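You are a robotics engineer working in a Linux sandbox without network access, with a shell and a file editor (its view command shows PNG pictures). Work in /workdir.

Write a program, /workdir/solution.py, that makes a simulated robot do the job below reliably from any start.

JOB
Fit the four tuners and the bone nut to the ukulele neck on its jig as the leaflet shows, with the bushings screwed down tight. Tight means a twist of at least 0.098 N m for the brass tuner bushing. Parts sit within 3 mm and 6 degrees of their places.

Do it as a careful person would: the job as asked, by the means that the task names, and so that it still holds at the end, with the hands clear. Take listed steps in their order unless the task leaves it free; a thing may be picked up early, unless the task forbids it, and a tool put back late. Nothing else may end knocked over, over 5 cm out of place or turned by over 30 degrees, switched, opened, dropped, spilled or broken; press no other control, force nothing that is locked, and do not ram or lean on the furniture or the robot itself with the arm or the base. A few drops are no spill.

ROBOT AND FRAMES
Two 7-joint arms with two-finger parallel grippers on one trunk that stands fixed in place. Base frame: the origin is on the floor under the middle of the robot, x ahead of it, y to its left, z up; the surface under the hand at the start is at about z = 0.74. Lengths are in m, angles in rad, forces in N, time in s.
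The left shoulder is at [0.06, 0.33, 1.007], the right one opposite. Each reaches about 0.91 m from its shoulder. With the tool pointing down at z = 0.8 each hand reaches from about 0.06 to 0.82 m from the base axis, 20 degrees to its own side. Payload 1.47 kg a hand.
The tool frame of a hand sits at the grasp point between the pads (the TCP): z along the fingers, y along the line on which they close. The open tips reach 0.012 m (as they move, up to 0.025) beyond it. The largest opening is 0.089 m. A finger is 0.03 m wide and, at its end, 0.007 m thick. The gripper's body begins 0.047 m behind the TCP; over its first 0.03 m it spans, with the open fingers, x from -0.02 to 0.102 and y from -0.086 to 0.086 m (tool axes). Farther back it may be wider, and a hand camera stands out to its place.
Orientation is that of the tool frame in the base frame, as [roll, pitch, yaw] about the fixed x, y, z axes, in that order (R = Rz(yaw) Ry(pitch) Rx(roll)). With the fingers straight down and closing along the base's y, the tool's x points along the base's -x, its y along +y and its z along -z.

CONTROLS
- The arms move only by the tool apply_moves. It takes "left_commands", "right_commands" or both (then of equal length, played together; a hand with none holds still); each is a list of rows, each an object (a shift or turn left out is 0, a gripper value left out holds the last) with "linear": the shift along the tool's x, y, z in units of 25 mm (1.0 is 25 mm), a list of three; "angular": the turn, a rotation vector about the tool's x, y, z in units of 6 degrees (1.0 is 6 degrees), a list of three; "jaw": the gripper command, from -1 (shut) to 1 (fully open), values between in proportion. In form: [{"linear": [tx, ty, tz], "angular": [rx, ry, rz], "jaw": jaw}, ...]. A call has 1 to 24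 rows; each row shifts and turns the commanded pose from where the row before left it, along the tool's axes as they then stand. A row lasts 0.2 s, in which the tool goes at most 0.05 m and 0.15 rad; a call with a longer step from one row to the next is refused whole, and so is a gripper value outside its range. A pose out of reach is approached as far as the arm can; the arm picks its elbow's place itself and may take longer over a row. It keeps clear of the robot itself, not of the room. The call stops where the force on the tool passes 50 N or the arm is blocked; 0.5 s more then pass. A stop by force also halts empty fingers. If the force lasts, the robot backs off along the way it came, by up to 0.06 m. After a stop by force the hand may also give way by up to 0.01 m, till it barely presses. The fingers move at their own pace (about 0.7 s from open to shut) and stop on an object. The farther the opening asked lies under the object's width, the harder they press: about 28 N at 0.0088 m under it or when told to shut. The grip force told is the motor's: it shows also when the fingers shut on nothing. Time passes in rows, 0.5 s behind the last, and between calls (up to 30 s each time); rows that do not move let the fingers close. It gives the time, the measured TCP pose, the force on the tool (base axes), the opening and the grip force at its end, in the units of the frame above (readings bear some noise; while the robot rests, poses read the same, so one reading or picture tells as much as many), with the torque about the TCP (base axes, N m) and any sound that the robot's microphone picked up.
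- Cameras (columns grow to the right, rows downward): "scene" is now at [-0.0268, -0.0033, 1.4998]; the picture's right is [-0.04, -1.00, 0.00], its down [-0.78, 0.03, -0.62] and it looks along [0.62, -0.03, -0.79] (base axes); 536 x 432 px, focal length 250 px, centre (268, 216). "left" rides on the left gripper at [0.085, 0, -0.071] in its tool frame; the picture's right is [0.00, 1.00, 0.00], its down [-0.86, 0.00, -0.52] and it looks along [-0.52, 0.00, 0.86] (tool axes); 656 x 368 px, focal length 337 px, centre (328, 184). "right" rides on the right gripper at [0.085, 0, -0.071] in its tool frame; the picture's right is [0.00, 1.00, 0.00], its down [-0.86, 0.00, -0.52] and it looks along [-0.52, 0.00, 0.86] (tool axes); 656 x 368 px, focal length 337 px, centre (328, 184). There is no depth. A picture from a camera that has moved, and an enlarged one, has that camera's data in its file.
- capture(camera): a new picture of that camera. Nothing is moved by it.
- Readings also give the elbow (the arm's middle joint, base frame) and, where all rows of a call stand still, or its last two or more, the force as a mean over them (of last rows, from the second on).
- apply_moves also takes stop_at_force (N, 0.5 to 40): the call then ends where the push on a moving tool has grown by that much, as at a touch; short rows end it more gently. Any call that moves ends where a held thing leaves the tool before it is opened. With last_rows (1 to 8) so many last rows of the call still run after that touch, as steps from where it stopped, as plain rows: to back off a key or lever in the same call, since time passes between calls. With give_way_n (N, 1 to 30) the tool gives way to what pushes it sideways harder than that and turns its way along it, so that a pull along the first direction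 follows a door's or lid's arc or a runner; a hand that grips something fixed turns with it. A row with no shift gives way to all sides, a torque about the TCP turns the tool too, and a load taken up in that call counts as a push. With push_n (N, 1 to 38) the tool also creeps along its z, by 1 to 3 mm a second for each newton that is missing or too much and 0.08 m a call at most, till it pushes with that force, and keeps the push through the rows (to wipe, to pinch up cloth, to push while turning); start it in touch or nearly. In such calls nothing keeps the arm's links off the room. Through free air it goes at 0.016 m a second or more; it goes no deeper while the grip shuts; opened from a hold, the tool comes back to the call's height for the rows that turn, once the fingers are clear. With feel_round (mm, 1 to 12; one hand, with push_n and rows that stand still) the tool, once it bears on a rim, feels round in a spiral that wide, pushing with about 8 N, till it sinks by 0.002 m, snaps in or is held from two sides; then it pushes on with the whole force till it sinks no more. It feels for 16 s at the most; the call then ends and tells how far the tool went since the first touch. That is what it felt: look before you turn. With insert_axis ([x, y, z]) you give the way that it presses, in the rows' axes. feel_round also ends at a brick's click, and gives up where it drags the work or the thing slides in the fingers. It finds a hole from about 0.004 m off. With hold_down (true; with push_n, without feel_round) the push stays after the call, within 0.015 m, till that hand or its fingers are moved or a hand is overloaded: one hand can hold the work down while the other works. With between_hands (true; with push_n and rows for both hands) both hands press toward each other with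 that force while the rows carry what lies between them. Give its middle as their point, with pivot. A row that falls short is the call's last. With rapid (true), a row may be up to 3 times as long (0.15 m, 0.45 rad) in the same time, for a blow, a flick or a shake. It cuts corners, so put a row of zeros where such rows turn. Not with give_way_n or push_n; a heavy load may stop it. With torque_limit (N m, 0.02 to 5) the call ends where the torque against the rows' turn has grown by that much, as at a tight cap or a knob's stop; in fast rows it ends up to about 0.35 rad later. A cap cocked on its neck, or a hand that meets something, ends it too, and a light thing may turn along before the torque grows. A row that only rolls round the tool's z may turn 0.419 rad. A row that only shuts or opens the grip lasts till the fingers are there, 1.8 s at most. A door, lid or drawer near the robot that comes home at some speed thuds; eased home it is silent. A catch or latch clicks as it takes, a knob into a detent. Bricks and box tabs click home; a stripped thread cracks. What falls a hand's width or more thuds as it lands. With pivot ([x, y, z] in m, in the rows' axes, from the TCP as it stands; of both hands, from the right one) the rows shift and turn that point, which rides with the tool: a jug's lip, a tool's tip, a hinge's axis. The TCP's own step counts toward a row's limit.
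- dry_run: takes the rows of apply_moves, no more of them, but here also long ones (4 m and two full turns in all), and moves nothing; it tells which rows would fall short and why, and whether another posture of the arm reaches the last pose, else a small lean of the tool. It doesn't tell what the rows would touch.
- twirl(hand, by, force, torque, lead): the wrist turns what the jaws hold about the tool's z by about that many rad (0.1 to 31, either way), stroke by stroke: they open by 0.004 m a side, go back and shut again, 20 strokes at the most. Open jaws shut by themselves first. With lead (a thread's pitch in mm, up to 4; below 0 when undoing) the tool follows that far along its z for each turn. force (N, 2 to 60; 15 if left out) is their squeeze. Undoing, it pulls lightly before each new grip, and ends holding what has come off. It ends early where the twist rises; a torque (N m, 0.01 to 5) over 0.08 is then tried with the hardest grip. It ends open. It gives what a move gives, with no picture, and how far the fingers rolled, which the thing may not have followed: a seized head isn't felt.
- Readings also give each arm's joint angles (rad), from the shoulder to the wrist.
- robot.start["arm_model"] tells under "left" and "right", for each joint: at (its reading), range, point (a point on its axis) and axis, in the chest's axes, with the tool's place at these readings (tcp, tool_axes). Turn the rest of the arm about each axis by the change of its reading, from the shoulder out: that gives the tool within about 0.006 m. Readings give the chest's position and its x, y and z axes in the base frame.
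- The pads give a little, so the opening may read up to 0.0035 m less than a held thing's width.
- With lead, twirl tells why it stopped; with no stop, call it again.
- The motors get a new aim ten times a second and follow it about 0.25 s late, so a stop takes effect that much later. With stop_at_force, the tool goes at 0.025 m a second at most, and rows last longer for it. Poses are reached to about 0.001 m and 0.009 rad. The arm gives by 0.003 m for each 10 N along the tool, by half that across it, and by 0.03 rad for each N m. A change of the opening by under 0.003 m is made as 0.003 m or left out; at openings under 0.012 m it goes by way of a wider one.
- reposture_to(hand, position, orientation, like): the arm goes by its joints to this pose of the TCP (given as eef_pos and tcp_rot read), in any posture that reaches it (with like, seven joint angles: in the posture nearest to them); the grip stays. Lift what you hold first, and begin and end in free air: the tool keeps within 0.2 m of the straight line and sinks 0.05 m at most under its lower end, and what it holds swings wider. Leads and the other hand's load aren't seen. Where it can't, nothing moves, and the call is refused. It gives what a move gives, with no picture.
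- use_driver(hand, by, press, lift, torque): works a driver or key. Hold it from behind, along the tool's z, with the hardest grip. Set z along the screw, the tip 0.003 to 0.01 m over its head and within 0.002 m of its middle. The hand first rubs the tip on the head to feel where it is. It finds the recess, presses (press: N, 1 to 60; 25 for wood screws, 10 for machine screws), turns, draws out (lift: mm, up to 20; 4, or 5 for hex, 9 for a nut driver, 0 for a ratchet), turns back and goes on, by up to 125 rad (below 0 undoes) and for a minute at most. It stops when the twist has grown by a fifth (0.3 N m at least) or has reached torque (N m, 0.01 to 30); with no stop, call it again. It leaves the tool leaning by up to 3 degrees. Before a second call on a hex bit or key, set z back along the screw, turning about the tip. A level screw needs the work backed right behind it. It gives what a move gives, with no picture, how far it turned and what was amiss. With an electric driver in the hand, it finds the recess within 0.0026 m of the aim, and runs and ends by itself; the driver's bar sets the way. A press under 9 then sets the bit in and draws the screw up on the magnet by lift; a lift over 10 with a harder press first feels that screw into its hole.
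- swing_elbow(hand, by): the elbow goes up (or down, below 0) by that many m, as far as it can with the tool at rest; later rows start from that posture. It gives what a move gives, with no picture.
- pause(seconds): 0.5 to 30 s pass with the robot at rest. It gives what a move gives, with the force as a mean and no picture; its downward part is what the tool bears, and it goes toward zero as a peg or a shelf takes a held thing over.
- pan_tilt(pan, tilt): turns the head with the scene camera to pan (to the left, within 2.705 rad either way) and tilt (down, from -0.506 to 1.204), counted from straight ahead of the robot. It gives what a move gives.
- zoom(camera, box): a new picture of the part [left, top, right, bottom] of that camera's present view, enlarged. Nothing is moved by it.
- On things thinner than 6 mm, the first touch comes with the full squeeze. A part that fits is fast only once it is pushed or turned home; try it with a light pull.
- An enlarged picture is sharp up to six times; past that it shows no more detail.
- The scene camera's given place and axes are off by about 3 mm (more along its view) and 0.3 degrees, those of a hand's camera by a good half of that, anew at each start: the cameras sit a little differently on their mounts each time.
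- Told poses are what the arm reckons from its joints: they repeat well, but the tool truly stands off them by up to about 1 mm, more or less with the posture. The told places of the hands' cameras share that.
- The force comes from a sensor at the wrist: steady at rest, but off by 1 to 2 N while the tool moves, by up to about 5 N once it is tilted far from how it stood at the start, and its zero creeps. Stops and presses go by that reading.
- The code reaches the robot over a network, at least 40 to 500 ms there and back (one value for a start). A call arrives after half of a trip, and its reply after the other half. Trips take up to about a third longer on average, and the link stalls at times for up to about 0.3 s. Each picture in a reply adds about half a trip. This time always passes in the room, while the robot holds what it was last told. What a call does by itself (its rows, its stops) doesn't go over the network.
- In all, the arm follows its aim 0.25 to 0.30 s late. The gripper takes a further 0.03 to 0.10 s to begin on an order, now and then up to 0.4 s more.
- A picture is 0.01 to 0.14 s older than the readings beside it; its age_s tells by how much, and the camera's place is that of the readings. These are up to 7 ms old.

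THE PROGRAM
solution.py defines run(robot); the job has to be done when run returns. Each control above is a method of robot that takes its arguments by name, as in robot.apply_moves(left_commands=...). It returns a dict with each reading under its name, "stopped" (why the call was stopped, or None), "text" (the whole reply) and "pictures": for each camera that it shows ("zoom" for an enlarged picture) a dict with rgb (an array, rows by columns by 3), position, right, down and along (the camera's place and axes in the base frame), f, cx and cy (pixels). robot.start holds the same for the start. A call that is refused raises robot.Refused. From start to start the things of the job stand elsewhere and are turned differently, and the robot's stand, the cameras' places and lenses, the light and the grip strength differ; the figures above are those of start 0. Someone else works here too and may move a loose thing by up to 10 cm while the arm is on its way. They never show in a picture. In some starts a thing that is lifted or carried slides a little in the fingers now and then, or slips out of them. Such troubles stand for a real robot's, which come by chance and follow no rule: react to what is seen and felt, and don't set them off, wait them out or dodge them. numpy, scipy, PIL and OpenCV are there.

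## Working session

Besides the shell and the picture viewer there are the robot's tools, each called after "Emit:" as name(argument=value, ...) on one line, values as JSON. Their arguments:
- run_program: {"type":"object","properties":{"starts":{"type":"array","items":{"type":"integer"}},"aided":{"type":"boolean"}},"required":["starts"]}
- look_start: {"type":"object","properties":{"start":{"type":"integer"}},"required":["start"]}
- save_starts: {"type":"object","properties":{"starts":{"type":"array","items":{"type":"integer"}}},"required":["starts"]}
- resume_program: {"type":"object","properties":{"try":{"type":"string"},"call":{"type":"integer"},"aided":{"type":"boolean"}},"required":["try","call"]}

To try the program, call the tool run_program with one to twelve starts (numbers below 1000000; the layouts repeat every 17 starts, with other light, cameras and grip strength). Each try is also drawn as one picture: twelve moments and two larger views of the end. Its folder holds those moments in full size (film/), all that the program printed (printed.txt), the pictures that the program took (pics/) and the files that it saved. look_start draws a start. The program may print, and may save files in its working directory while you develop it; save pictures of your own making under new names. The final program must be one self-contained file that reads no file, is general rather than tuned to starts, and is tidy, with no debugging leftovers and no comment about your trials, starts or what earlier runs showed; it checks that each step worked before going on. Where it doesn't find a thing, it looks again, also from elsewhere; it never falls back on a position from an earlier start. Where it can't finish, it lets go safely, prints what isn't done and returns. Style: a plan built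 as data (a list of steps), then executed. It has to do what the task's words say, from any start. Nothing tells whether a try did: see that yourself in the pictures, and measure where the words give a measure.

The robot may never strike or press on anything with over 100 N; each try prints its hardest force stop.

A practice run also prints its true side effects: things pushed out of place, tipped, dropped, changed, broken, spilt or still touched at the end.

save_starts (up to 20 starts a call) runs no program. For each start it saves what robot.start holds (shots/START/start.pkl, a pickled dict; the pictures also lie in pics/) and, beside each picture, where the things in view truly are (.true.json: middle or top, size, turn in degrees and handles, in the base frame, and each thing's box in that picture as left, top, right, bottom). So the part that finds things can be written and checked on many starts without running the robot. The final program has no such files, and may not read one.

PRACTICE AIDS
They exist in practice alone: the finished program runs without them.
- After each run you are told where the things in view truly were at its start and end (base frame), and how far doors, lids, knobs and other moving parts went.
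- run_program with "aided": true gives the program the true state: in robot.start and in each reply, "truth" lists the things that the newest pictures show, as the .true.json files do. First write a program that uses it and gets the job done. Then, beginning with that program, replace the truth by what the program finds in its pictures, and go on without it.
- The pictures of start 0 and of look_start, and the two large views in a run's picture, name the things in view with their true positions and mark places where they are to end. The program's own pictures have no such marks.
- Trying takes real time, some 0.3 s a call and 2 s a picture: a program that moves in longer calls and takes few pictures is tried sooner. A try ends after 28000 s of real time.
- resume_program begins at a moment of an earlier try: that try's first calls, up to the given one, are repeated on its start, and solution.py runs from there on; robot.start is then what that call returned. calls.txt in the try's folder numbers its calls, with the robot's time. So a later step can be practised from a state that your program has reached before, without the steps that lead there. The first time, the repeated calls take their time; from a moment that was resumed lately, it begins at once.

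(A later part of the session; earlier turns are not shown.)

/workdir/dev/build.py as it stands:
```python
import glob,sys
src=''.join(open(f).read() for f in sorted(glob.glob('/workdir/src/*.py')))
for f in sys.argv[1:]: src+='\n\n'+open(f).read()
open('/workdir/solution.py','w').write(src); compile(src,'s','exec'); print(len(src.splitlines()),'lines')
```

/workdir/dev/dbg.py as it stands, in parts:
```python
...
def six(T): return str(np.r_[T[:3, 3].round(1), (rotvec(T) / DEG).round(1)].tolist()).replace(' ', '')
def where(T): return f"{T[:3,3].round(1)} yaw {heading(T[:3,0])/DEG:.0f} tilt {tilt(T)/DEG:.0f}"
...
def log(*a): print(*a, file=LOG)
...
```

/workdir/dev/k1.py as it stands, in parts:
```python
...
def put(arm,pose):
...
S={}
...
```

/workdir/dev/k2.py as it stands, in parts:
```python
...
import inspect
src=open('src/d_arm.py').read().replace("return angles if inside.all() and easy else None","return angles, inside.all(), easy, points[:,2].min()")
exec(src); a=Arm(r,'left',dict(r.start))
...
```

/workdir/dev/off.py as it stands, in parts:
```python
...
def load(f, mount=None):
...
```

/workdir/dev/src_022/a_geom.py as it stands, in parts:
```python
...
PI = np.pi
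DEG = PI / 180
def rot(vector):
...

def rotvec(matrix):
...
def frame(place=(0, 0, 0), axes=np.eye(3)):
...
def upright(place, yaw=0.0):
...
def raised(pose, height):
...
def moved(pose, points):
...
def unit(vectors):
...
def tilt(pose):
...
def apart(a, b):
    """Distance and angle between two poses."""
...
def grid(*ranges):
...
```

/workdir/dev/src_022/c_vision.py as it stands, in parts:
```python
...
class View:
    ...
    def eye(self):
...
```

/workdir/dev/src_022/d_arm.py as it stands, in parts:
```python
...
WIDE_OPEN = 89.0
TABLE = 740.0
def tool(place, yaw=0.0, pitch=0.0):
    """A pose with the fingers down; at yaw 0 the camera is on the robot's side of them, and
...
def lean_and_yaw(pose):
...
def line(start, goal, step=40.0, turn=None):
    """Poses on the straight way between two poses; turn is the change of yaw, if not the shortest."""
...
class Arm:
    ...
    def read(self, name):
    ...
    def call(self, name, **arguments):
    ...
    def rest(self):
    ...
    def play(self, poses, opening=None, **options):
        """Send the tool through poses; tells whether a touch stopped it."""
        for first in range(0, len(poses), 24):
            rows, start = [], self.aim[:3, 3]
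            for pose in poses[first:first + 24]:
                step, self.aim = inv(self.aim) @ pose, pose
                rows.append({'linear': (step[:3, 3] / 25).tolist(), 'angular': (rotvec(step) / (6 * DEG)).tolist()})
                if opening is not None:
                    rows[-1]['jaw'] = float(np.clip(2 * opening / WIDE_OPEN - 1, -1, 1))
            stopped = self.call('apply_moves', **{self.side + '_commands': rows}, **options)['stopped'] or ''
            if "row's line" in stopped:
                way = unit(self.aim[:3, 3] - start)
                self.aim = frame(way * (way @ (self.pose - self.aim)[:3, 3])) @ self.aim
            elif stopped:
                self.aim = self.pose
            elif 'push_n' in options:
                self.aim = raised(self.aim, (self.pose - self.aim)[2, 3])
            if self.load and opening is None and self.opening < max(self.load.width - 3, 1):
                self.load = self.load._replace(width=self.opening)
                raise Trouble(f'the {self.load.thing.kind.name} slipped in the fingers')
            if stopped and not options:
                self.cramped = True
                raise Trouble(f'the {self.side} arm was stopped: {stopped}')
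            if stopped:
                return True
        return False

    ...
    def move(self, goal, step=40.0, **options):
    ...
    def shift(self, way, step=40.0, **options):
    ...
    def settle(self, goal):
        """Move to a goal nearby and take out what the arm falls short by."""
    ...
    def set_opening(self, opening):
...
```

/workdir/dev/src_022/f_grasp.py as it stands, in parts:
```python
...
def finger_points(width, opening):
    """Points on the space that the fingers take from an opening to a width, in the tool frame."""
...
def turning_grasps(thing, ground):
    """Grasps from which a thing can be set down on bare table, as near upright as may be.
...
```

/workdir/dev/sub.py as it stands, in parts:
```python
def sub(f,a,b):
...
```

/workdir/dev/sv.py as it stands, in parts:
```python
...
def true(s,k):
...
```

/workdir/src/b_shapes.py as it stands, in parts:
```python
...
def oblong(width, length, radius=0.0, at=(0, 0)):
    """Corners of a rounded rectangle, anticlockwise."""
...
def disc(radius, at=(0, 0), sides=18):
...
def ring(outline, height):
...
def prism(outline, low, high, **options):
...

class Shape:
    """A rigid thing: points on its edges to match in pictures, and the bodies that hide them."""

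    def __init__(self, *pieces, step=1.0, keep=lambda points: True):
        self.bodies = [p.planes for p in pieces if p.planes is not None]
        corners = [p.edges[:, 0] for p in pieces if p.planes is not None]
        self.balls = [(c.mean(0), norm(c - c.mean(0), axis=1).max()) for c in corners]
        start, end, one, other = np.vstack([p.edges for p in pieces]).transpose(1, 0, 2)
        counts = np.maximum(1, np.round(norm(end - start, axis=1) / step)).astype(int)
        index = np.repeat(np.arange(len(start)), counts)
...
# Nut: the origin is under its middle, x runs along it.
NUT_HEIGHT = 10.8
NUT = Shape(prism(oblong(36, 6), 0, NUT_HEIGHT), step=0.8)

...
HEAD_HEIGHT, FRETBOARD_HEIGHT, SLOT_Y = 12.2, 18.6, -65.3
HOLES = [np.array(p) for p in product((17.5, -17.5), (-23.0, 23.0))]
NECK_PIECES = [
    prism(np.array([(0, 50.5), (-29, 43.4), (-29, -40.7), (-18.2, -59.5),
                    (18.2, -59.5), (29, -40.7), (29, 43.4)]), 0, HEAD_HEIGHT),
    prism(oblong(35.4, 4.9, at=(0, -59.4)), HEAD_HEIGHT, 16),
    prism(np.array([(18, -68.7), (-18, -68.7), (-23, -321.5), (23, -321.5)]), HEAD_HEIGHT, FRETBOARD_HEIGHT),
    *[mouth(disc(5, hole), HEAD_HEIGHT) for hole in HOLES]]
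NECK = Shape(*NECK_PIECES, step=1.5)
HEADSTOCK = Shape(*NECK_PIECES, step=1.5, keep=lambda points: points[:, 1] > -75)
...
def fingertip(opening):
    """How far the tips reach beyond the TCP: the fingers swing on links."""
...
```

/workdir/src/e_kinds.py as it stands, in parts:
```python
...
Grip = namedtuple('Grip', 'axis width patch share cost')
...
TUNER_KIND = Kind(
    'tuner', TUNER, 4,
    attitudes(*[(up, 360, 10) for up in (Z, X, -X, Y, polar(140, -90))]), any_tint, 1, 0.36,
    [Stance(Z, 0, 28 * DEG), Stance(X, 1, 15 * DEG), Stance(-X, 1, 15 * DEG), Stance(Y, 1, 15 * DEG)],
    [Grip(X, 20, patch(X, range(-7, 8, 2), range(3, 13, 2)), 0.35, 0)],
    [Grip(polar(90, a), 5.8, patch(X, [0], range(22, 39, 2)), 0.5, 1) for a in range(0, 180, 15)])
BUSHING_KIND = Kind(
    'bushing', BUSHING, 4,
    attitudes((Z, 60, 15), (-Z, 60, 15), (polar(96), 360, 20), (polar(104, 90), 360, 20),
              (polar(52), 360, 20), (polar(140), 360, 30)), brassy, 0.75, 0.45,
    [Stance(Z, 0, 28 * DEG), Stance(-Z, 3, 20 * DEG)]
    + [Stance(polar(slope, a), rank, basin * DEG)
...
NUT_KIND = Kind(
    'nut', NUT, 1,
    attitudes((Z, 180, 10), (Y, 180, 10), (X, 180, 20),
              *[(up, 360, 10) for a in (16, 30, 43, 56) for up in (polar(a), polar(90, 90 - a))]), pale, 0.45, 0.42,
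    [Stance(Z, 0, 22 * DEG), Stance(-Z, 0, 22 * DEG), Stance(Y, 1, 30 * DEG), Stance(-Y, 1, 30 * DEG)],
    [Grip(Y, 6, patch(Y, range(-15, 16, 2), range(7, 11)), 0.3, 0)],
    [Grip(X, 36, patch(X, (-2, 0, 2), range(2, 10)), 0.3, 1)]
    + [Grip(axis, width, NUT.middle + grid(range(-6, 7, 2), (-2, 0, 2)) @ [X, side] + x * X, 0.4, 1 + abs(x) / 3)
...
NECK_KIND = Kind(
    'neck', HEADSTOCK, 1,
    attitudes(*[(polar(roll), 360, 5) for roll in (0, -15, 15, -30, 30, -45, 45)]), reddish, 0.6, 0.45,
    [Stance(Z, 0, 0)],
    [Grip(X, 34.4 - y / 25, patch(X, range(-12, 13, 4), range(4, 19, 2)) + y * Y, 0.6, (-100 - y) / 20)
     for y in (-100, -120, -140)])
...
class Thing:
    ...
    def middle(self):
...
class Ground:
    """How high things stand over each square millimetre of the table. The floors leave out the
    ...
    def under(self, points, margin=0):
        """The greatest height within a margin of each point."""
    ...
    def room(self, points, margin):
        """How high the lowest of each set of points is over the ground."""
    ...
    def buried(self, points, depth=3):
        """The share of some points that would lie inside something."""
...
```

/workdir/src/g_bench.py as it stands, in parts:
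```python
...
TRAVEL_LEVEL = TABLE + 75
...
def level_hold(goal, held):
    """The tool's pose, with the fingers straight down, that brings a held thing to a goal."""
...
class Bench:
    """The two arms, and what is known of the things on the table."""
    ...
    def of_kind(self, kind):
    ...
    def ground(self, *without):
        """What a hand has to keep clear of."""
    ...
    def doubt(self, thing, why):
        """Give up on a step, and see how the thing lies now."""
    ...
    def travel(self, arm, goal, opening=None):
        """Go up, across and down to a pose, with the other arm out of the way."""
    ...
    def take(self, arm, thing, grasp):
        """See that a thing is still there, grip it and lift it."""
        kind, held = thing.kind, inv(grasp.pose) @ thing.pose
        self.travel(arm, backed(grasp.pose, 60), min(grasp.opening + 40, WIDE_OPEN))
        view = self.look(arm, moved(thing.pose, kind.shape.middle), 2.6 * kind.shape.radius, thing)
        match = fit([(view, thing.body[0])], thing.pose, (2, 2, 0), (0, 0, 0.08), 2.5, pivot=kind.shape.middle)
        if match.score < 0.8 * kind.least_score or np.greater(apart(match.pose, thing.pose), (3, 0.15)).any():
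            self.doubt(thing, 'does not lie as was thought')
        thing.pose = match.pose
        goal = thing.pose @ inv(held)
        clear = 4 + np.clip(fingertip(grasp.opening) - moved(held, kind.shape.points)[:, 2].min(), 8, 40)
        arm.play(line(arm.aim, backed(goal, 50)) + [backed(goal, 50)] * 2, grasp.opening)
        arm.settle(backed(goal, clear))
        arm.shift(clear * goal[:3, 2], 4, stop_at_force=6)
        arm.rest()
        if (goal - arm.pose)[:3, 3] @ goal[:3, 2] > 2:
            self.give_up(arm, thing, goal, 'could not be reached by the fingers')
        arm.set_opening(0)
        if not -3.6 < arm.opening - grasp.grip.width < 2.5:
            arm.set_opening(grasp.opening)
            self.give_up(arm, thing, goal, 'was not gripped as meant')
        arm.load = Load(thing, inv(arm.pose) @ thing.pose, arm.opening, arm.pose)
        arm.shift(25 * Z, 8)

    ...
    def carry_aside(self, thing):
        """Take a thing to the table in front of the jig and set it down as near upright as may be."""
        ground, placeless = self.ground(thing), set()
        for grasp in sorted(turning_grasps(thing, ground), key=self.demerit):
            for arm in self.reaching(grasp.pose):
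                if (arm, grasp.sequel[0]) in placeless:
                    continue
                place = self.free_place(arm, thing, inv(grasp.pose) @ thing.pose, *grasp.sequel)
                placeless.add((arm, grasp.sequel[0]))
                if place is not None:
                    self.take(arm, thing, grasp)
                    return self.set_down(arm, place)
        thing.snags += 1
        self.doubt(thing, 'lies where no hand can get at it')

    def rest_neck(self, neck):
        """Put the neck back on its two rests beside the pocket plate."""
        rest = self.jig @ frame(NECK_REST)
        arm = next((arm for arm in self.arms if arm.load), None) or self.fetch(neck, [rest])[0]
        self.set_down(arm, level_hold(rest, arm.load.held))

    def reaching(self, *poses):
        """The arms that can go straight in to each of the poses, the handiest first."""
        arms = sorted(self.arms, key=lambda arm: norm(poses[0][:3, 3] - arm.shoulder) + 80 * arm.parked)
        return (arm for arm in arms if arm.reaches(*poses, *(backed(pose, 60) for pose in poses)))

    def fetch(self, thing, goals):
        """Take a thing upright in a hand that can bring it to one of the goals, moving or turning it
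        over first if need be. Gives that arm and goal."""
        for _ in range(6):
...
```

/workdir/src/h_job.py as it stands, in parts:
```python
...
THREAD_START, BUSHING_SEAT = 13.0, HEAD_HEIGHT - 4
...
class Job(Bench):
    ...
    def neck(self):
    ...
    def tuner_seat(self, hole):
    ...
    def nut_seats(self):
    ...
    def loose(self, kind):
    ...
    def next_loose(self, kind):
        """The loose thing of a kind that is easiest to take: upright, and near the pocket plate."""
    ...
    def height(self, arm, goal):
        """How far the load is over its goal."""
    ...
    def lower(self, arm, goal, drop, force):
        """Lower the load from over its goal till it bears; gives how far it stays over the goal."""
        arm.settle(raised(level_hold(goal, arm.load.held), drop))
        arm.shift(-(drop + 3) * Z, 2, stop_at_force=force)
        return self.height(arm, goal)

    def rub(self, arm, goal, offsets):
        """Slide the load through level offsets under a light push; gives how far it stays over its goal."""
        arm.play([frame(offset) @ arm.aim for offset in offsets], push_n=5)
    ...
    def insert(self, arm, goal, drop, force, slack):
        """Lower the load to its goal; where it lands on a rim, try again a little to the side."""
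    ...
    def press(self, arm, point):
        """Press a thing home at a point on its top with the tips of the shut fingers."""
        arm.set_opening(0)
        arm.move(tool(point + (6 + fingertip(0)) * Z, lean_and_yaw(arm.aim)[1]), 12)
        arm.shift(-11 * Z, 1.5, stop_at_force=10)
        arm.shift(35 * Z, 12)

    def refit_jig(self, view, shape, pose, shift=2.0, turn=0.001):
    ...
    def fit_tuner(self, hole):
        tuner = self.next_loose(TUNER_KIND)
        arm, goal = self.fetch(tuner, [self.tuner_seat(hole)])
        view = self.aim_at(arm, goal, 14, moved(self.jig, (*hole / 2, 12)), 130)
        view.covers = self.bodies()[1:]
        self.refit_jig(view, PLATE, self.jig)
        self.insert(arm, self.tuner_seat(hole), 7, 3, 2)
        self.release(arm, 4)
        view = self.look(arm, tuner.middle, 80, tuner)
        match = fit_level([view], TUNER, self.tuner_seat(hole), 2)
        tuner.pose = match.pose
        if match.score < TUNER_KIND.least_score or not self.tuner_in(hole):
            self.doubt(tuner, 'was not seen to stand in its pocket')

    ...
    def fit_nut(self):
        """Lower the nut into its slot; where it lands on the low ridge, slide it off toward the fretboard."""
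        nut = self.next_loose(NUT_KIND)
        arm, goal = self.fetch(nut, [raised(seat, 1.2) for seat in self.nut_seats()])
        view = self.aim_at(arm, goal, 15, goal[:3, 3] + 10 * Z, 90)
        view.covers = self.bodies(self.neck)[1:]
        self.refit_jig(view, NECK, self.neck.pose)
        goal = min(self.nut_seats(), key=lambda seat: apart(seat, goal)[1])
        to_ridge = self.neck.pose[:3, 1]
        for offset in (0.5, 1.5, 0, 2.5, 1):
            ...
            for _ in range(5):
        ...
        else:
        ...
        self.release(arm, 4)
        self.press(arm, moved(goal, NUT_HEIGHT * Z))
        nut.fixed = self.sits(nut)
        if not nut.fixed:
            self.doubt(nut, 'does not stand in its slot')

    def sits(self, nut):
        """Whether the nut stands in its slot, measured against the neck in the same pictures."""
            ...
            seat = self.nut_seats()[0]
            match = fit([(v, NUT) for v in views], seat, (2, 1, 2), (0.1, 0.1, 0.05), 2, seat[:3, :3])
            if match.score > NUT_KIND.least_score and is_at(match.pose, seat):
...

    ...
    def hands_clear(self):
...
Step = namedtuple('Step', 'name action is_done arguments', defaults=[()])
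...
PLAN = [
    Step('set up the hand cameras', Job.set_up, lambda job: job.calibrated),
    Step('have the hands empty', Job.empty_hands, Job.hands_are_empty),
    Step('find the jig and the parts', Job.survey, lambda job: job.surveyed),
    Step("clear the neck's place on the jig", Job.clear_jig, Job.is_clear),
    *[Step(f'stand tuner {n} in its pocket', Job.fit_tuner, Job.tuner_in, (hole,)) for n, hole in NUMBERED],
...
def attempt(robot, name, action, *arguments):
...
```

```bash
cd /workdir; cat > /tmp/e.py <<'E'
exec(open('dev/sub.py').read())
sub('b_shapes.py', """class Shape:
""", """def unseen(piece):
    \"\"\"A piece that takes up room, but has no clear edges to look for.\"\"\"
    return piece._replace(edges=piece.edges * np.array([1, 1, 0, 0])[:, None])


class Shape:
""")
sub('b_shapes.py', "NECK = Shape(*NECK_PIECES, step=1.5)", "NECK = Shape(*NECK_PIECES, unseen(prism(oblong(34, 250, at=(0, -184)), 0, HEAD_HEIGHT)), step=1.5)")
sub('d_arm.py', """        for first in range(0, len(poses), 24):
            rows, start = [], self.aim[:3, 3]
            for pose in poses[first:first + 24]:
                step, self.aim = inv(self.aim) @ pose, pose
                rows.append({'linear': (step[:3, 3] / 25).tolist(), 'angular': (rotvec(step) / (6 * DEG)).tolist()})
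                if opening is not None:
                    rows[-1]['jaw'] = float(np.clip(2 * opening / WIDE_OPEN - 1, -1, 1))
            stopped = self.call('apply_moves', **{self.side + '_commands': rows}, **options)['stopped'] or ''
            if "row's line" in stopped:
                way = unit(self.aim[:3, 3] - start)
                self.aim = frame(way * (way @ (self.pose - self.aim)[:3, 3])) @ self.aim
            elif stopped:
                self.aim = self.pose
            elif 'push_n' in options:
                self.aim = raised(self.aim, (self.pose - self.aim)[2, 3])
""", """        jaw = {} if opening is None else {'jaw': float(np.clip(2 * opening / WIDE_OPEN - 1, -1, 1))}
        while poses:
            start, batch, poses = self.aim, poses[:24], poses[24:]
            steps = [inv(before) @ pose for before, pose in zip([start, *batch], batch)]
            rows = [{'linear': (step[:3, 3] / 25).tolist(), 'angular': (rotvec(step) / (6 * DEG)).tolist(), **jaw}
                    for step in steps]
            stopped = self.call('apply_moves', **{self.side + '_commands': rows}, **options)['stopped'] or ''
            self.aim, error = batch[-1], (self.pose - batch[-1])[:3, 3]
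            if "row's line" in stopped:
                way = unit((self.aim - start)[:3, 3])
                self.aim = frame(way * (way @ error)) @ self.aim
            elif 'push_n' in options and not stopped:
                self.aim = raised(self.aim, error[2])
            elif stopped or norm(error) > 8:
                self.aim = self.pose
                poses[:1] = line(self.aim, poses[0]) if poses else []
""")
sub('d_arm.py', '''"""Send the tool through poses; tells whether a touch stopped it."""''',
 '''"""Send the tool through poses; tells whether a touch stopped it. Where the arm stops or falls
        short, later moves count from where it is."""''')
sub('h_job.py', """        arm.settle(raised(level_hold(goal, arm.load.held), drop))
        arm.shift(-(drop + 3) * Z, 2, stop_at_force=force)
        return self.height(arm, goal)
""", """        arm.settle(raised(level_hold(goal, arm.load.held), drop))
        for _ in range(2):
            if (height := self.height(arm, goal)) > 1.5:
                arm.shift(-(height + 3) * Z, 2, stop_at_force=force)
        return self.height(arm, goal)
""")
sub('h_job.py', "self.insert(arm, self.tuner_seat(hole), 7, 3, 2)", "self.insert(arm, self.tuner_seat(hole), 7, 5, 2)")
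sub('h_job.py', """        \"\"\"Press a thing home at a point on its top with the tips of the shut fingers.\"\"\"
""", """        \"\"\"Press a thing home at a point on its top with the tips of the shut fingers; gives how much
        higher than that point it was felt.\"\"\"
""")
sub('h_job.py', """        arm.move(tool(point + (6 + fingertip(0)) * Z, lean_and_yaw(arm.aim)[1]), 12)
        arm.shift(-11 * Z, 1.5, stop_at_force=10)
        arm.shift(35 * Z, 12)
""", """        arm.settle(tool(point + (8 + fingertip(0)) * Z, lean_and_yaw(arm.aim)[1]))
        arm.shift(-13 * Z, 1.5, stop_at_force=10)
        felt = arm.pose[2, 3] - fingertip(0) - point[2]
        arm.shift(35 * Z, 12)
        return felt
""")
sub('h_job.py', """        self.press(arm, moved(goal, NUT_HEIGHT * Z))
        nut.fixed = self.sits(nut)
        if not nut.fixed:
            self.doubt(nut, 'does not stand in its slot')
""", """        if self.press(arm, moved(goal, NUT_HEIGHT * Z)) < 2.5:
            self.make_flush()
            nut.fixed = self.sits(nut)
        if not nut.fixed:
            self.doubt(nut, 'does not stand in its slot')

    def make_flush(self):
        \"\"\"Pinch the nut's ends together with the fretboard's sides, which are as far apart.\"\"\"
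        for side in (1, -1):
            pose = self.neck.pose @ tool((0, SLOT_Y - 5, HEAD_HEIGHT + 2 + fingertip(NUT_LENGTH)), side * PI / 2)
            for arm in self.reaching(pose):
                self.travel(arm, raised(pose, 15), NUT_LENGTH + 14)
                arm.settle(pose)
                for opening in (NUT_LENGTH - 4, NUT_LENGTH + 14):
                    arm.set_opening(opening)
                return arm.shift(35 * Z, 12)
""")
sub('h_job.py', "seat, (2, 1, 2), (0.1, 0.1, 0.05), 2, seat[:3, :3])", "seat, (2, 1, 0.1), (0.03, 0.03, 0.05), 2, seat[:3, :3])")
sub('b_shapes.py', """NUT_HEIGHT = 10.8
NUT = Shape(prism(oblong(36, 6), 0""", """NUT_LENGTH, NUT_HEIGHT = 36, 10.8
NUT = Shape(prism(oblong(NUT_LENGTH, 6), 0""")
sub('e_kinds.py', "[Grip(X, 36, patch", "[Grip(X, NUT_LENGTH, patch")
open('src/f_grasp.py', 'a').write('''

def drags(thing, ground):
    """Ways to draw a thing toward open ground with the tips of the shut fingers on top of it, the
    best first, as the tool's pose at the touch and the shift."""
    points, relief_only = thing.points, Ground([thing.body])
    foot, fingers = points[:, 2].min(), finger_points(0, 0)
    sole = ring(grid(range(-12, 13, 2), (-6.5, -4.5, -2.5, 2.5, 4.5, 6.5)), fingertip(0))
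    ways = [way for way in ring(np.vstack([disc(length, sides=12) for length in (12, 20, 30)]), 0)
            if all(ground.buried(points + share * way, 1) <= ground.buried(points, 1) for share in (0.3, 0.6, 1))
            and ground.room(np.array([thing.middle + way]), 0) < thing.middle[2] - foot + 2]
    gains = [sum(np.mean(ground.under(points + way, margin) < foot + 2) for margin in (3, 8, 14)) for way in ways]
    ways = [ways[index] for index in np.argsort(gains)[::-1][:6]]
    found = []
    for yaw in np.arange(16) * PI / 8:
        axes = tool((0, 0, 0), yaw)
        places = ring(thing.middle[:2] + grid(*[range(-30, 31, 2)] * 2), 0)
        tops = relief_only.under(places[:, None] + moved(axes, sole))
        places[:, 2] = tops.max(1) + fingertip(0)
        touching = (tops > tops.max(1, keepdims=True) - 0.7).sum(1) * (tops.max(1) > thing.middle[2] + 1.5)
        places, touching = places[touching > 1], touching[touching > 1]
        for rank, way in enumerate(ways):
            sweep = np.vstack([moved(axes, fingers[::3]) + share * way for share in (0, 0.5, 1)])
            merits = np.where(ground.room(places[:, None] + sweep, 2) > 2, np.minimum(touching, 12), 0)
            if merits.any():
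                best = np.argmax(merits - norm((places - thing.middle)[:, :2], axis=1) / 100)
                found.append((rank - merits[best], frame(places[best]) @ axes, way))
    return [drag for _, *drag in sorted(found, key=lambda drag: drag[0])]
''')
sub('g_bench.py', """        thing.snags += 1
        self.doubt(thing, 'lies where no hand can get at it')
""", """        thing.snags += 1
        if thing.snags > 1:
            self.drag_clear(thing)
        self.doubt(thing, 'lies where no hand can grip it')

    def drag_clear(self, thing):
        \"\"\"Draw a thing out of a tight spot with the fingertips.\"\"\"
        for pose, way in drags(thing, self.ground(thing)):
            for arm in self.reaching(pose, frame(way) @ pose):
                self.travel(arm, raised(pose, 40), 0)
                arm.settle(raised(pose, 6))
                arm.shift(-9 * Z, 1.5, stop_at_force=3)
                arm.shift(way, 1.5, push_n=3)
                arm.shift(45 * Z, 12)
                thing.pose = frame(way / 2) @ thing.pose
                return
""")
E
python3 /tmp/e.py; cat > dev/o2.py <<'E'
exec(open('/workdir/dev/off.py').read())
jig, cl, things = pickle.load(open('runs/022_start102/state2.pkl', 'rb'))
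K = {k.name: k for k in (TUNER_KIND, BUSHING_KIND, NUT_KIND, NECK_KIND)}
B = Bench.__new__(Bench); B.arms = []; B.jig = jig; B.clutter = np.float32(cl) + TABLE; B.misses = []
B.things = [Thing(K[n], p, f) for n, p, f in things]
R = rot(113 * DEG * Z) @ rot(PI / 2 * X)
for dx in (0, -5, -9):
    t = Thing(NUT_KIND, frame(np.array([636.5 + dx, -44.5, 761]) - R @ NUT.middle, R))
    g = B.ground(); t0 = time.time()
    print('grasps', len(turning_grasps(t, g)))
    d = drags(t, g); print(len(d), round(time.time() - t0, 1))
    for pose, way in d[:3]: print(pose[:3, 3].round(1), round(lean_and_yaw(pose)[1] / DEG), way.round())
    if d:
        t.pose = frame(d[0][1]) @ t.pose; print('after', [(round(x.cost), x.grip.width, x.sequel.round(1).tolist()) for x in turning_grasps(t, g)[:3]])
E
export OMP_NUM_THREADS=1 OPENBLAS_NUM_THREADS=1; python3 dev/o2.py
```

```text
grasps 0
59 1.2
[652.5 -48.5 788.3] 0 [17. 10.  0.]
[654.5 -58.5 788.3] 23 [17. 10.  0.]
[652.5 -52.5 788.3] 45 [17. 10.  0.]
after [(20, 36, [1.2, 23.2]), (23, 36, [1.2, 24.4]), (28, 37, [1.2, 23.2])]
grasps 0
27 1.0
[653.5 -52.5 788.3] 45 [26. 15.  0.]
[653.5 -54.5 788.3] -135 [26. 15.  0.]
[653.5 -52.5 788.3] 0 [26. 15.  0.]
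after [(19, 36, [1.2, 23.2]), (23, 36, [1.2, 23.2]), (27, 37, [1.2, 23.2])]
grasps 0
0 1.2
```

```bash
cd /workdir; cat > /tmp/e.py <<'E'
exec(open('dev/sub.py').read())
sub('f_grasp.py', "foot, fingers = points[:, 2].min(), finger_points(0, 0)", "foot, shut = points[:, 2].min(), finger_points(0, 0)")
sub('f_grasp.py', "moved(axes, fingers[::3])", "moved(axes, shut[::3])")
sub('f_grasp.py', "points, relief_only = thing.points, Ground([thing.body])", "points, alone = thing.points, Ground([thing.body])")
sub('f_grasp.py', "tops = relief_only.under", "tops = alone.under")
sub('h_job.py', "SLOT_Y - 5,", "SLOT_Y - 8,")
E
python3 /tmp/e.py; cat > dev/x2.py <<'E'
P = {'nut': np.eye(4)}
_lower2 = Job.lower
def lower2(self, arm, goal, *a):
    return _lower2(self, arm, goal @ P.get(arm.load.thing.kind.name, np.eye(4)), *a)
Job.lower = lower2
def go(robot, job, plan, limit=5):
    tries = Counter()
    def open_steps():
        return (step for step in plan if job.jig is None and step.arguments or not step.is_done(job, *step.arguments))
    while (step := next(open_steps(), None)) and tries[step.name] < limit:
        tries[step.name] += 1
        attempt(robot, step.name, step.action, job, *step.arguments)
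    return step is None
def run(robot):
    rng = np.random.default_rng(int(np.asarray(robot.start['pictures']['scene']['rgb']).sum()))
    job = Job(robot)
    if not go(robot, job, PLAN[:9]): return
    state = {'done': 0, 'old': []}
    def drop(job, kind):
        fresh = [t for t in job.loose(kind) if t not in state['old']]
        thing = fresh[0] if fresh else job.next_loose(kind)
        if kind is BUSHING_KIND and state['old'] and not fresh and len(job.of_kind(kind)) < 4:
            log('  MISSING bushing')
        goals = [raised(s, 1.2) for s in job.nut_seats()] if kind is NUT_KIND else [job.neck.pose @ upright((*HOLES[0], THREAD_START), t) for t in np.arange(4) * PI / 6]
        arm, goal = job.fetch(thing, goals)
        spot = moved(job.jig, (rng.uniform(-45, 45), rng.uniform(-160, 50) if kind is NUT_KIND else rng.uniform(-90, 50), 0))
        a = rng.uniform(0, 2 * PI); way = np.array([np.cos(a), np.sin(a), 0])
        pose = level_hold(goal, arm.load.held); pose[:3, 3] = spot - 25 * way; pose[2, 3] = TRAVEL_LEVEL + 31
        job.travel(arm, pose)
        log('  DROP', kind.name, (spot - job.jig[:3, 3]).round(), way.round(1))
        arm.load = None; state['done'] += 1
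        arm.play(line(arm.aim, frame(70 * way) @ arm.aim, 36), 30)
        job.things.remove(thing); state['old'] = list(job.things); job.surveyed = False
    for kind in (NUT_KIND, BUSHING_KIND):
        for i in range(4):
            n = state['done']
            ok = go(robot, job, [*PLAN[:3], Step(f'drop {kind.name} {i}', drop, lambda job, kind: state['done'] > n, (kind,))], 4)
            if not ok: print('gave up', kind.name, i); break
            go(robot, job, PLAN[:3])
            new = [t for t in job.of_kind(kind) if t not in state['old']]
            log('  FOUND', [((t.middle - job.jig[:3, 3]).round().tolist(), round(tilt(t.pose) / DEG)) for t in new])
            if not new: print('not found', kind.name, i); break
    if job.loose(BUSHING_KIND):
        n = state['done']
        def last(job):
            fresh = [t for t in job.loose(BUSHING_KIND) if t not in state['old']]
            if fresh: job.carry_aside(fresh[0])
            state['done'] += 1
        if not go(robot, job, [*PLAN[:3], Step('last bushing', last, lambda job: state['done'] > n)], 4): print('gave up last bushing')
    for i in range(2):
        if not job.of_kind(NUT_KIND): break
        job.of_kind(NUT_KIND)[0].fixed = False
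        P['nut'] = upright((rng.choice([-2.5, 2.5]), rng.normal(0, .6), 0), rng.normal(0, .5) * DEG); log('  PERT nut', six(P['nut']))
        if not go(robot, job, [*PLAN[:3], PLAN[-2]], 4): print('gave up nut fit'); break
    job.hands_clear()
E
export OMP_NUM_THREADS=1 OPENBLAS_NUM_THREADS=1; for l in 0 4; do python3 dev/k1.py $l 2>&1 | tail -2 | cut -c1-200; done; python3 dev/build.py dev/dbg.py dev/x2.py
```

```text
Not done: clear the neck's place on the jig; stand tuner 1 in its pocket; stand tuner 2 in its pocket; stand tuner 3 in its pocket; stand tuner 4 in its pocket; lay the neck over the posts; put bushin
    19 calls 0 pics 2 takes 4 s
Not done: clear the neck's place on the jig; stand tuner 1 in its pocket; stand tuner 2 in its pocket; stand tuner 3 in its pocket; stand tuner 4 in its pocket; lay the neck over the posts; put bushin
    24 calls 0 pics 2 takes 15 s
2085 lines
```

```bash
cd /workdir; export OMP_NUM_THREADS=1 OPENBLAS_NUM_THREADS=1; python3 dev/k1.py 0 2>&1 | head -5 | cut -c1-300; cat dev/k0.py dev/k1.py | cut -c1-220 | head -90
```

```text
--- 0 find the jig and the parts: the right arm fell short of a pose

   r bushing [ 594. -120.  764.] tilt 0 cost 10.9 w 15 o 23 lean 0 off -11 bite 3.3 then 0clear the neck's place on the jig: the left arm fell short of a pose

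   r bushing [ 594. -120.  764.] tilt 0 cost 10.9 w 15 o 23 lean 0 off -11 bite 3.3 then 0clear the neck's place on the jig: the right arm fell short of a pose
exec(open('/workdir/dev/sv.py').read())
for s in map(int,sys.argv[1:]):
    V=views(s,[f's{i}' for i in range(6)]); c=true(s,'jig')[0][0]
    J=register(V,frame(c+(40,135.5,3))).pose; Nk=J@frame((-119.8,0,10))
    for v in V: v.covers+=[(JIG_BULK,J),(NECK,Nk)]
    h=clutter(V,c); out=[('neck',Nk)]
    g2=Ground([(JIG_BULK,J),(NECK,Nk)],np.where(h>TABLE+26,h,TABLE).astype(np.float32))
    for k,K in (('tuner',TUNER_KIND),('bushing',BUSHING_KIND),('nut',NUT_KIND)):
        ms=detect(V,K,g2,c,np.array([260,280]),150)
        for tc,yaw,tl in true(s,k):
            m=[m for m in ms if norm(moved(m.pose,K.shape.middle)-tc)<3.5 and abs(abs(tilt(m.pose)/DEG-90)-abs(tl-90))<15]
            if not m: print(s,k,'miss',tc,tl); continue
            out.append((k,at_rest([v for v in V if v.shows(tc)],K,m[0].pose,g2)))
            print(s,k,tl,round(tilt(out[-1][1])/DEG),(moved(out[-1][1],K.shape.middle)-tc).round(1)) if tl else 0
    pickle.dump((J,h,out),open(f'dev/lay{s}.pkl','wb'))
"""kinematic mock: python3 dev/k1.py layouts..  (V=1 for detail)"""
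exec(open('/workdir/dev/off.py').read())
import os; V=os.environ.get('V')
KS=dict(tuner=TUNER_KIND,bushing=BUSHING_KIND,nut=NUT_KIND,neck=NECK_KIND)
class R:
    class Refused(Exception): pass
def put(arm,pose):
    rd=arm.readings; rd[arm.side+'_eef_pos']=pose[:3,3]/1000; rd[arm.side+'_tcp_rot']=Rotation.from_matrix(pose[:3,:3]).as_euler('xyz')
    a=arm.solve(pose)
    if a is not None: rd[arm.side+'_joint angles']=a
S={}
def call(self,name,**k):
    S['calls']+=1; self.parked,self.still=False,name=='pause'
    if name=='apply_moves':
        rows=k[self.side+'_commands']
        for r in rows:
            assert norm(r['linear'])*25<50 and norm(r['angular'])*6*DEG<.15,r
        put(self,self.aim)
        if 'jaw' in rows[-1]: self.readings[self.side+'_grip_width']=(S['w'] if rows[-1]['jaw']<-.99 else (rows[-1]['jaw']+1)*44.5)/1000
    if name=='reposture_to': put(self,frame(np.multiply(k['position'],1000),Rotation.from_euler('xyz',k['orientation']).as_matrix()))
    return {'stopped':'torque' if name=='twirl' else None}
class FV:
    def __init__(s): s.covers=[]; s.own=[]
    def shows(s,*a): return True
def look(self,*a): S['pics']+=1; self.rest(); return FV()
Arm.call,Arm.look,Arm.calibrate=call,look,lambda s:True
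def fit(sights,guess,*a,**k): return Match(guess,.8,.8,100)
def survey(self):
    if self.jig is None:
        self.jig,self.clutter,ts=S['lay']; self.things=[Thing(KS[k],p) for k,p in ts]
        n=len(self.scan(135,0)); print('scan',n,end=' ')
        for t in self.things:
            if not list(self.glances(t.middle,min(2*t.kind.shape.radius+30,140),1,t)): print('NOVIEW',t.kind.name,t.middle.round())
    self.surveyed=True
def examine(self,t,*a):
    list(self.glances(t.middle,min(2*t.kind.shape.radius+30,140),1,t))
    up=t.pose[2,:3]; st=min(t.kind.stances,key=lambda s:np.arccos(np.clip(s.up@up,-1,1))/max(s.basin,.01)); c=t.middle
    t.pose=turned(swing(t.pose[:3,:3]@st.up,Z),c)@t.pose; t.pose=raised(t.pose,TABLE-t.points[:,2].min())
    if t.kind is NUT_KIND and tilt(t.pose)>2: t.pose=t.pose@turned(PI*X,NUT.middle)
    return True
_take,_sd=Bench.take,Bench.set_down
def take(self,arm,t,g):
    S['w']=g.grip.width; H=inv(g.pose)@t.pose; c=moved(H,g.grip.patch.mean(0))
    if V or g.sequel is not None and (tilt(t.pose)>.1 or g.cost>8) or g.sequel is None and g.cost>6: print(f"\n   {arm.side[0]} {t.kind.name} {t.middle.round()} tilt {tilt(t.pose)/DEG:.0f} cost {g.cost:.1f} w {g.grip.wid
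    S['takes']+=1; _take(self,arm,t,g)
def set_down(self,arm,p):
    if V: print(' ->',p[:3,3].round(),round(lean_and_yaw(p)[1]/DEG),arm.solve(p).round(1),end='')
    _sd(self,arm,p)
def lower(self,arm,goal,*a): arm.move(level_hold(goal,arm.load.held)); return 0
_hn=Job.hold_neck
def hn(self,arm):
    S['w']=43; _hn(self,arm); print('H' if arm.opening<50 else 'NOHOLD',end='')
Job.hold_neck=hn
Job.survey=survey; PLAN[2]=PLAN[2]._replace(action=survey); Bench.examine,Bench.take,Bench.set_down,Job.lower=examine,take,set_down,lower
TRIES=2
for s in map(int,sys.argv[1:]):
    r=R(); r.start=pickle.load(open(f'shots/{s}/start.pkl','rb')); S.update(calls=0,pics=0,takes=0,lay=pickle.load(open(f'dev/lay{s}.pkl','rb'))); t=time.time()
    print('---',s,end=' '); run(r); print('   ',S['calls'],'calls',S['pics'],'pics',S['takes'],'takes',round(time.time()-t),'s')
```

```bash
cd /workdir; python3 - <<'E'
s=open('dev/k1.py').read()
s=s.replace("        put(self,self.aim)\n","        p=self.aim\n        for r in rows: p=p@frame(np.multiply(r['linear'],25),rot(np.multiply(r['angular'],6*DEG)))\n        put(self,p)\n")
s=s.replace("Job.hold_neck=hn\n","Job.hold_neck=hn\n_mf=Job.make_flush\ndef mf(self):\n    n=S['calls']; _mf(self); print('F' if S['calls']>n else 'NOFLUSH',end='')\nJob.make_flush=mf\n")
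open('dev/k1.py','w').write(s)
E
export OMP_NUM_THREADS=1 OPENBLAS_NUM_THREADS=1; for l in 0 4 1 7; do python3 dev/k1.py $l 2>&1 | tail -2 | cut -c1-200; done
```

```text
   r nut [ 700. -214.  745.] tilt 0 cost 10.4 w 6 o 14 lean 0 off 3 bite 1.7 then NoneFDone: tuners, neck, bushings and nut are fitted.
    510 calls 105 pics 17 takes 38 s
   l nut [440. -37. 745.] tilt 0 cost 9.8 w 6 o 14 lean 0 off 0 bite 1.8 then NoneFDone: tuners, neck, bushings and nut are fitted.
    512 calls 105 pics 17 takes 34 s
   l nut [384. 162. 745.] tilt 0 cost 9.8 w 6 o 14 lean 0 off 0 bite 1.8 then NoneFDone: tuners, neck, bushings and nut are fitted.
    498 calls 102 pics 16 takes 24 s
   r nut [385. -38. 745.] tilt 0 cost 9.8 w 6 o 14 lean 0 off 0 bite 1.8 then NoneFDone: tuners, neck, bushings and nut are fitted.
    476 calls 99 pics 15 takes 21 s
```

```bash
cd /workdir; python3 - <<'E'
import json,glob
print(json.dumps(json.load(open(glob.glob('shots/3/*.true.json')[0] if glob.glob('shots/3/*.true.json') else glob.glob('shots/3/pics/*.true.json')[0])))[:700])
s=open('dev/x2.py').read()
s=s.replace("        job.things.remove(thing); state['old']","""        arm.rest()
        try:
            seen = {}
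            for cam in (arm.side, 'scene'):
                tr = robot.capture(camera=cam).get('truth')
                log('      truth', cam, json.dumps(tr, default=str)[:6000])
        except Exception as e: log('  truth failed', repr(e))
        job.things.remove(thing); state['old']""")
open('dev/x2.py','w').write(s)
E
python3 dev/build.py dev/dbg.py dev/x2.py
```

```text
{"time_s": 0.0, "things": [{"name": "ukulele tuner", "centre": [0.558, 0.024, 0.778], "size": [0.02, 0.045, 0.04], "yaw": -180.0, "tilt": 0, "foot_top_z": [0.758, 0.798], "box": [229, 207, 241, 216]}, {"name": "ukulele tuner", "centre": [0.584, -0.076, 0.778], "size": [0.02, 0.045, 0.04], "yaw": 175.0, "tilt": 0, "foot_top_z": [0.758, 0.798], "box": [254, 198, 266, 207]}, {"name": "ukulele tuner", "centre": [0.408, -0.072, 0.76], "size": [0.02, 0.045, 0.04], "yaw": -131.0, "tilt": 0, "foot_top_z": [0.74, 0.78], "box": [260, 239, 271, 252]}, {"name": "ukulele tuner", "centre": [0.713, -0.11, 0.76], "size": [0.02, 0.045, 0.04], "yaw": -127.0, "tilt": 0, "foot_top_z": [0.74, 0.78], "box": [259,
2092 lines
```

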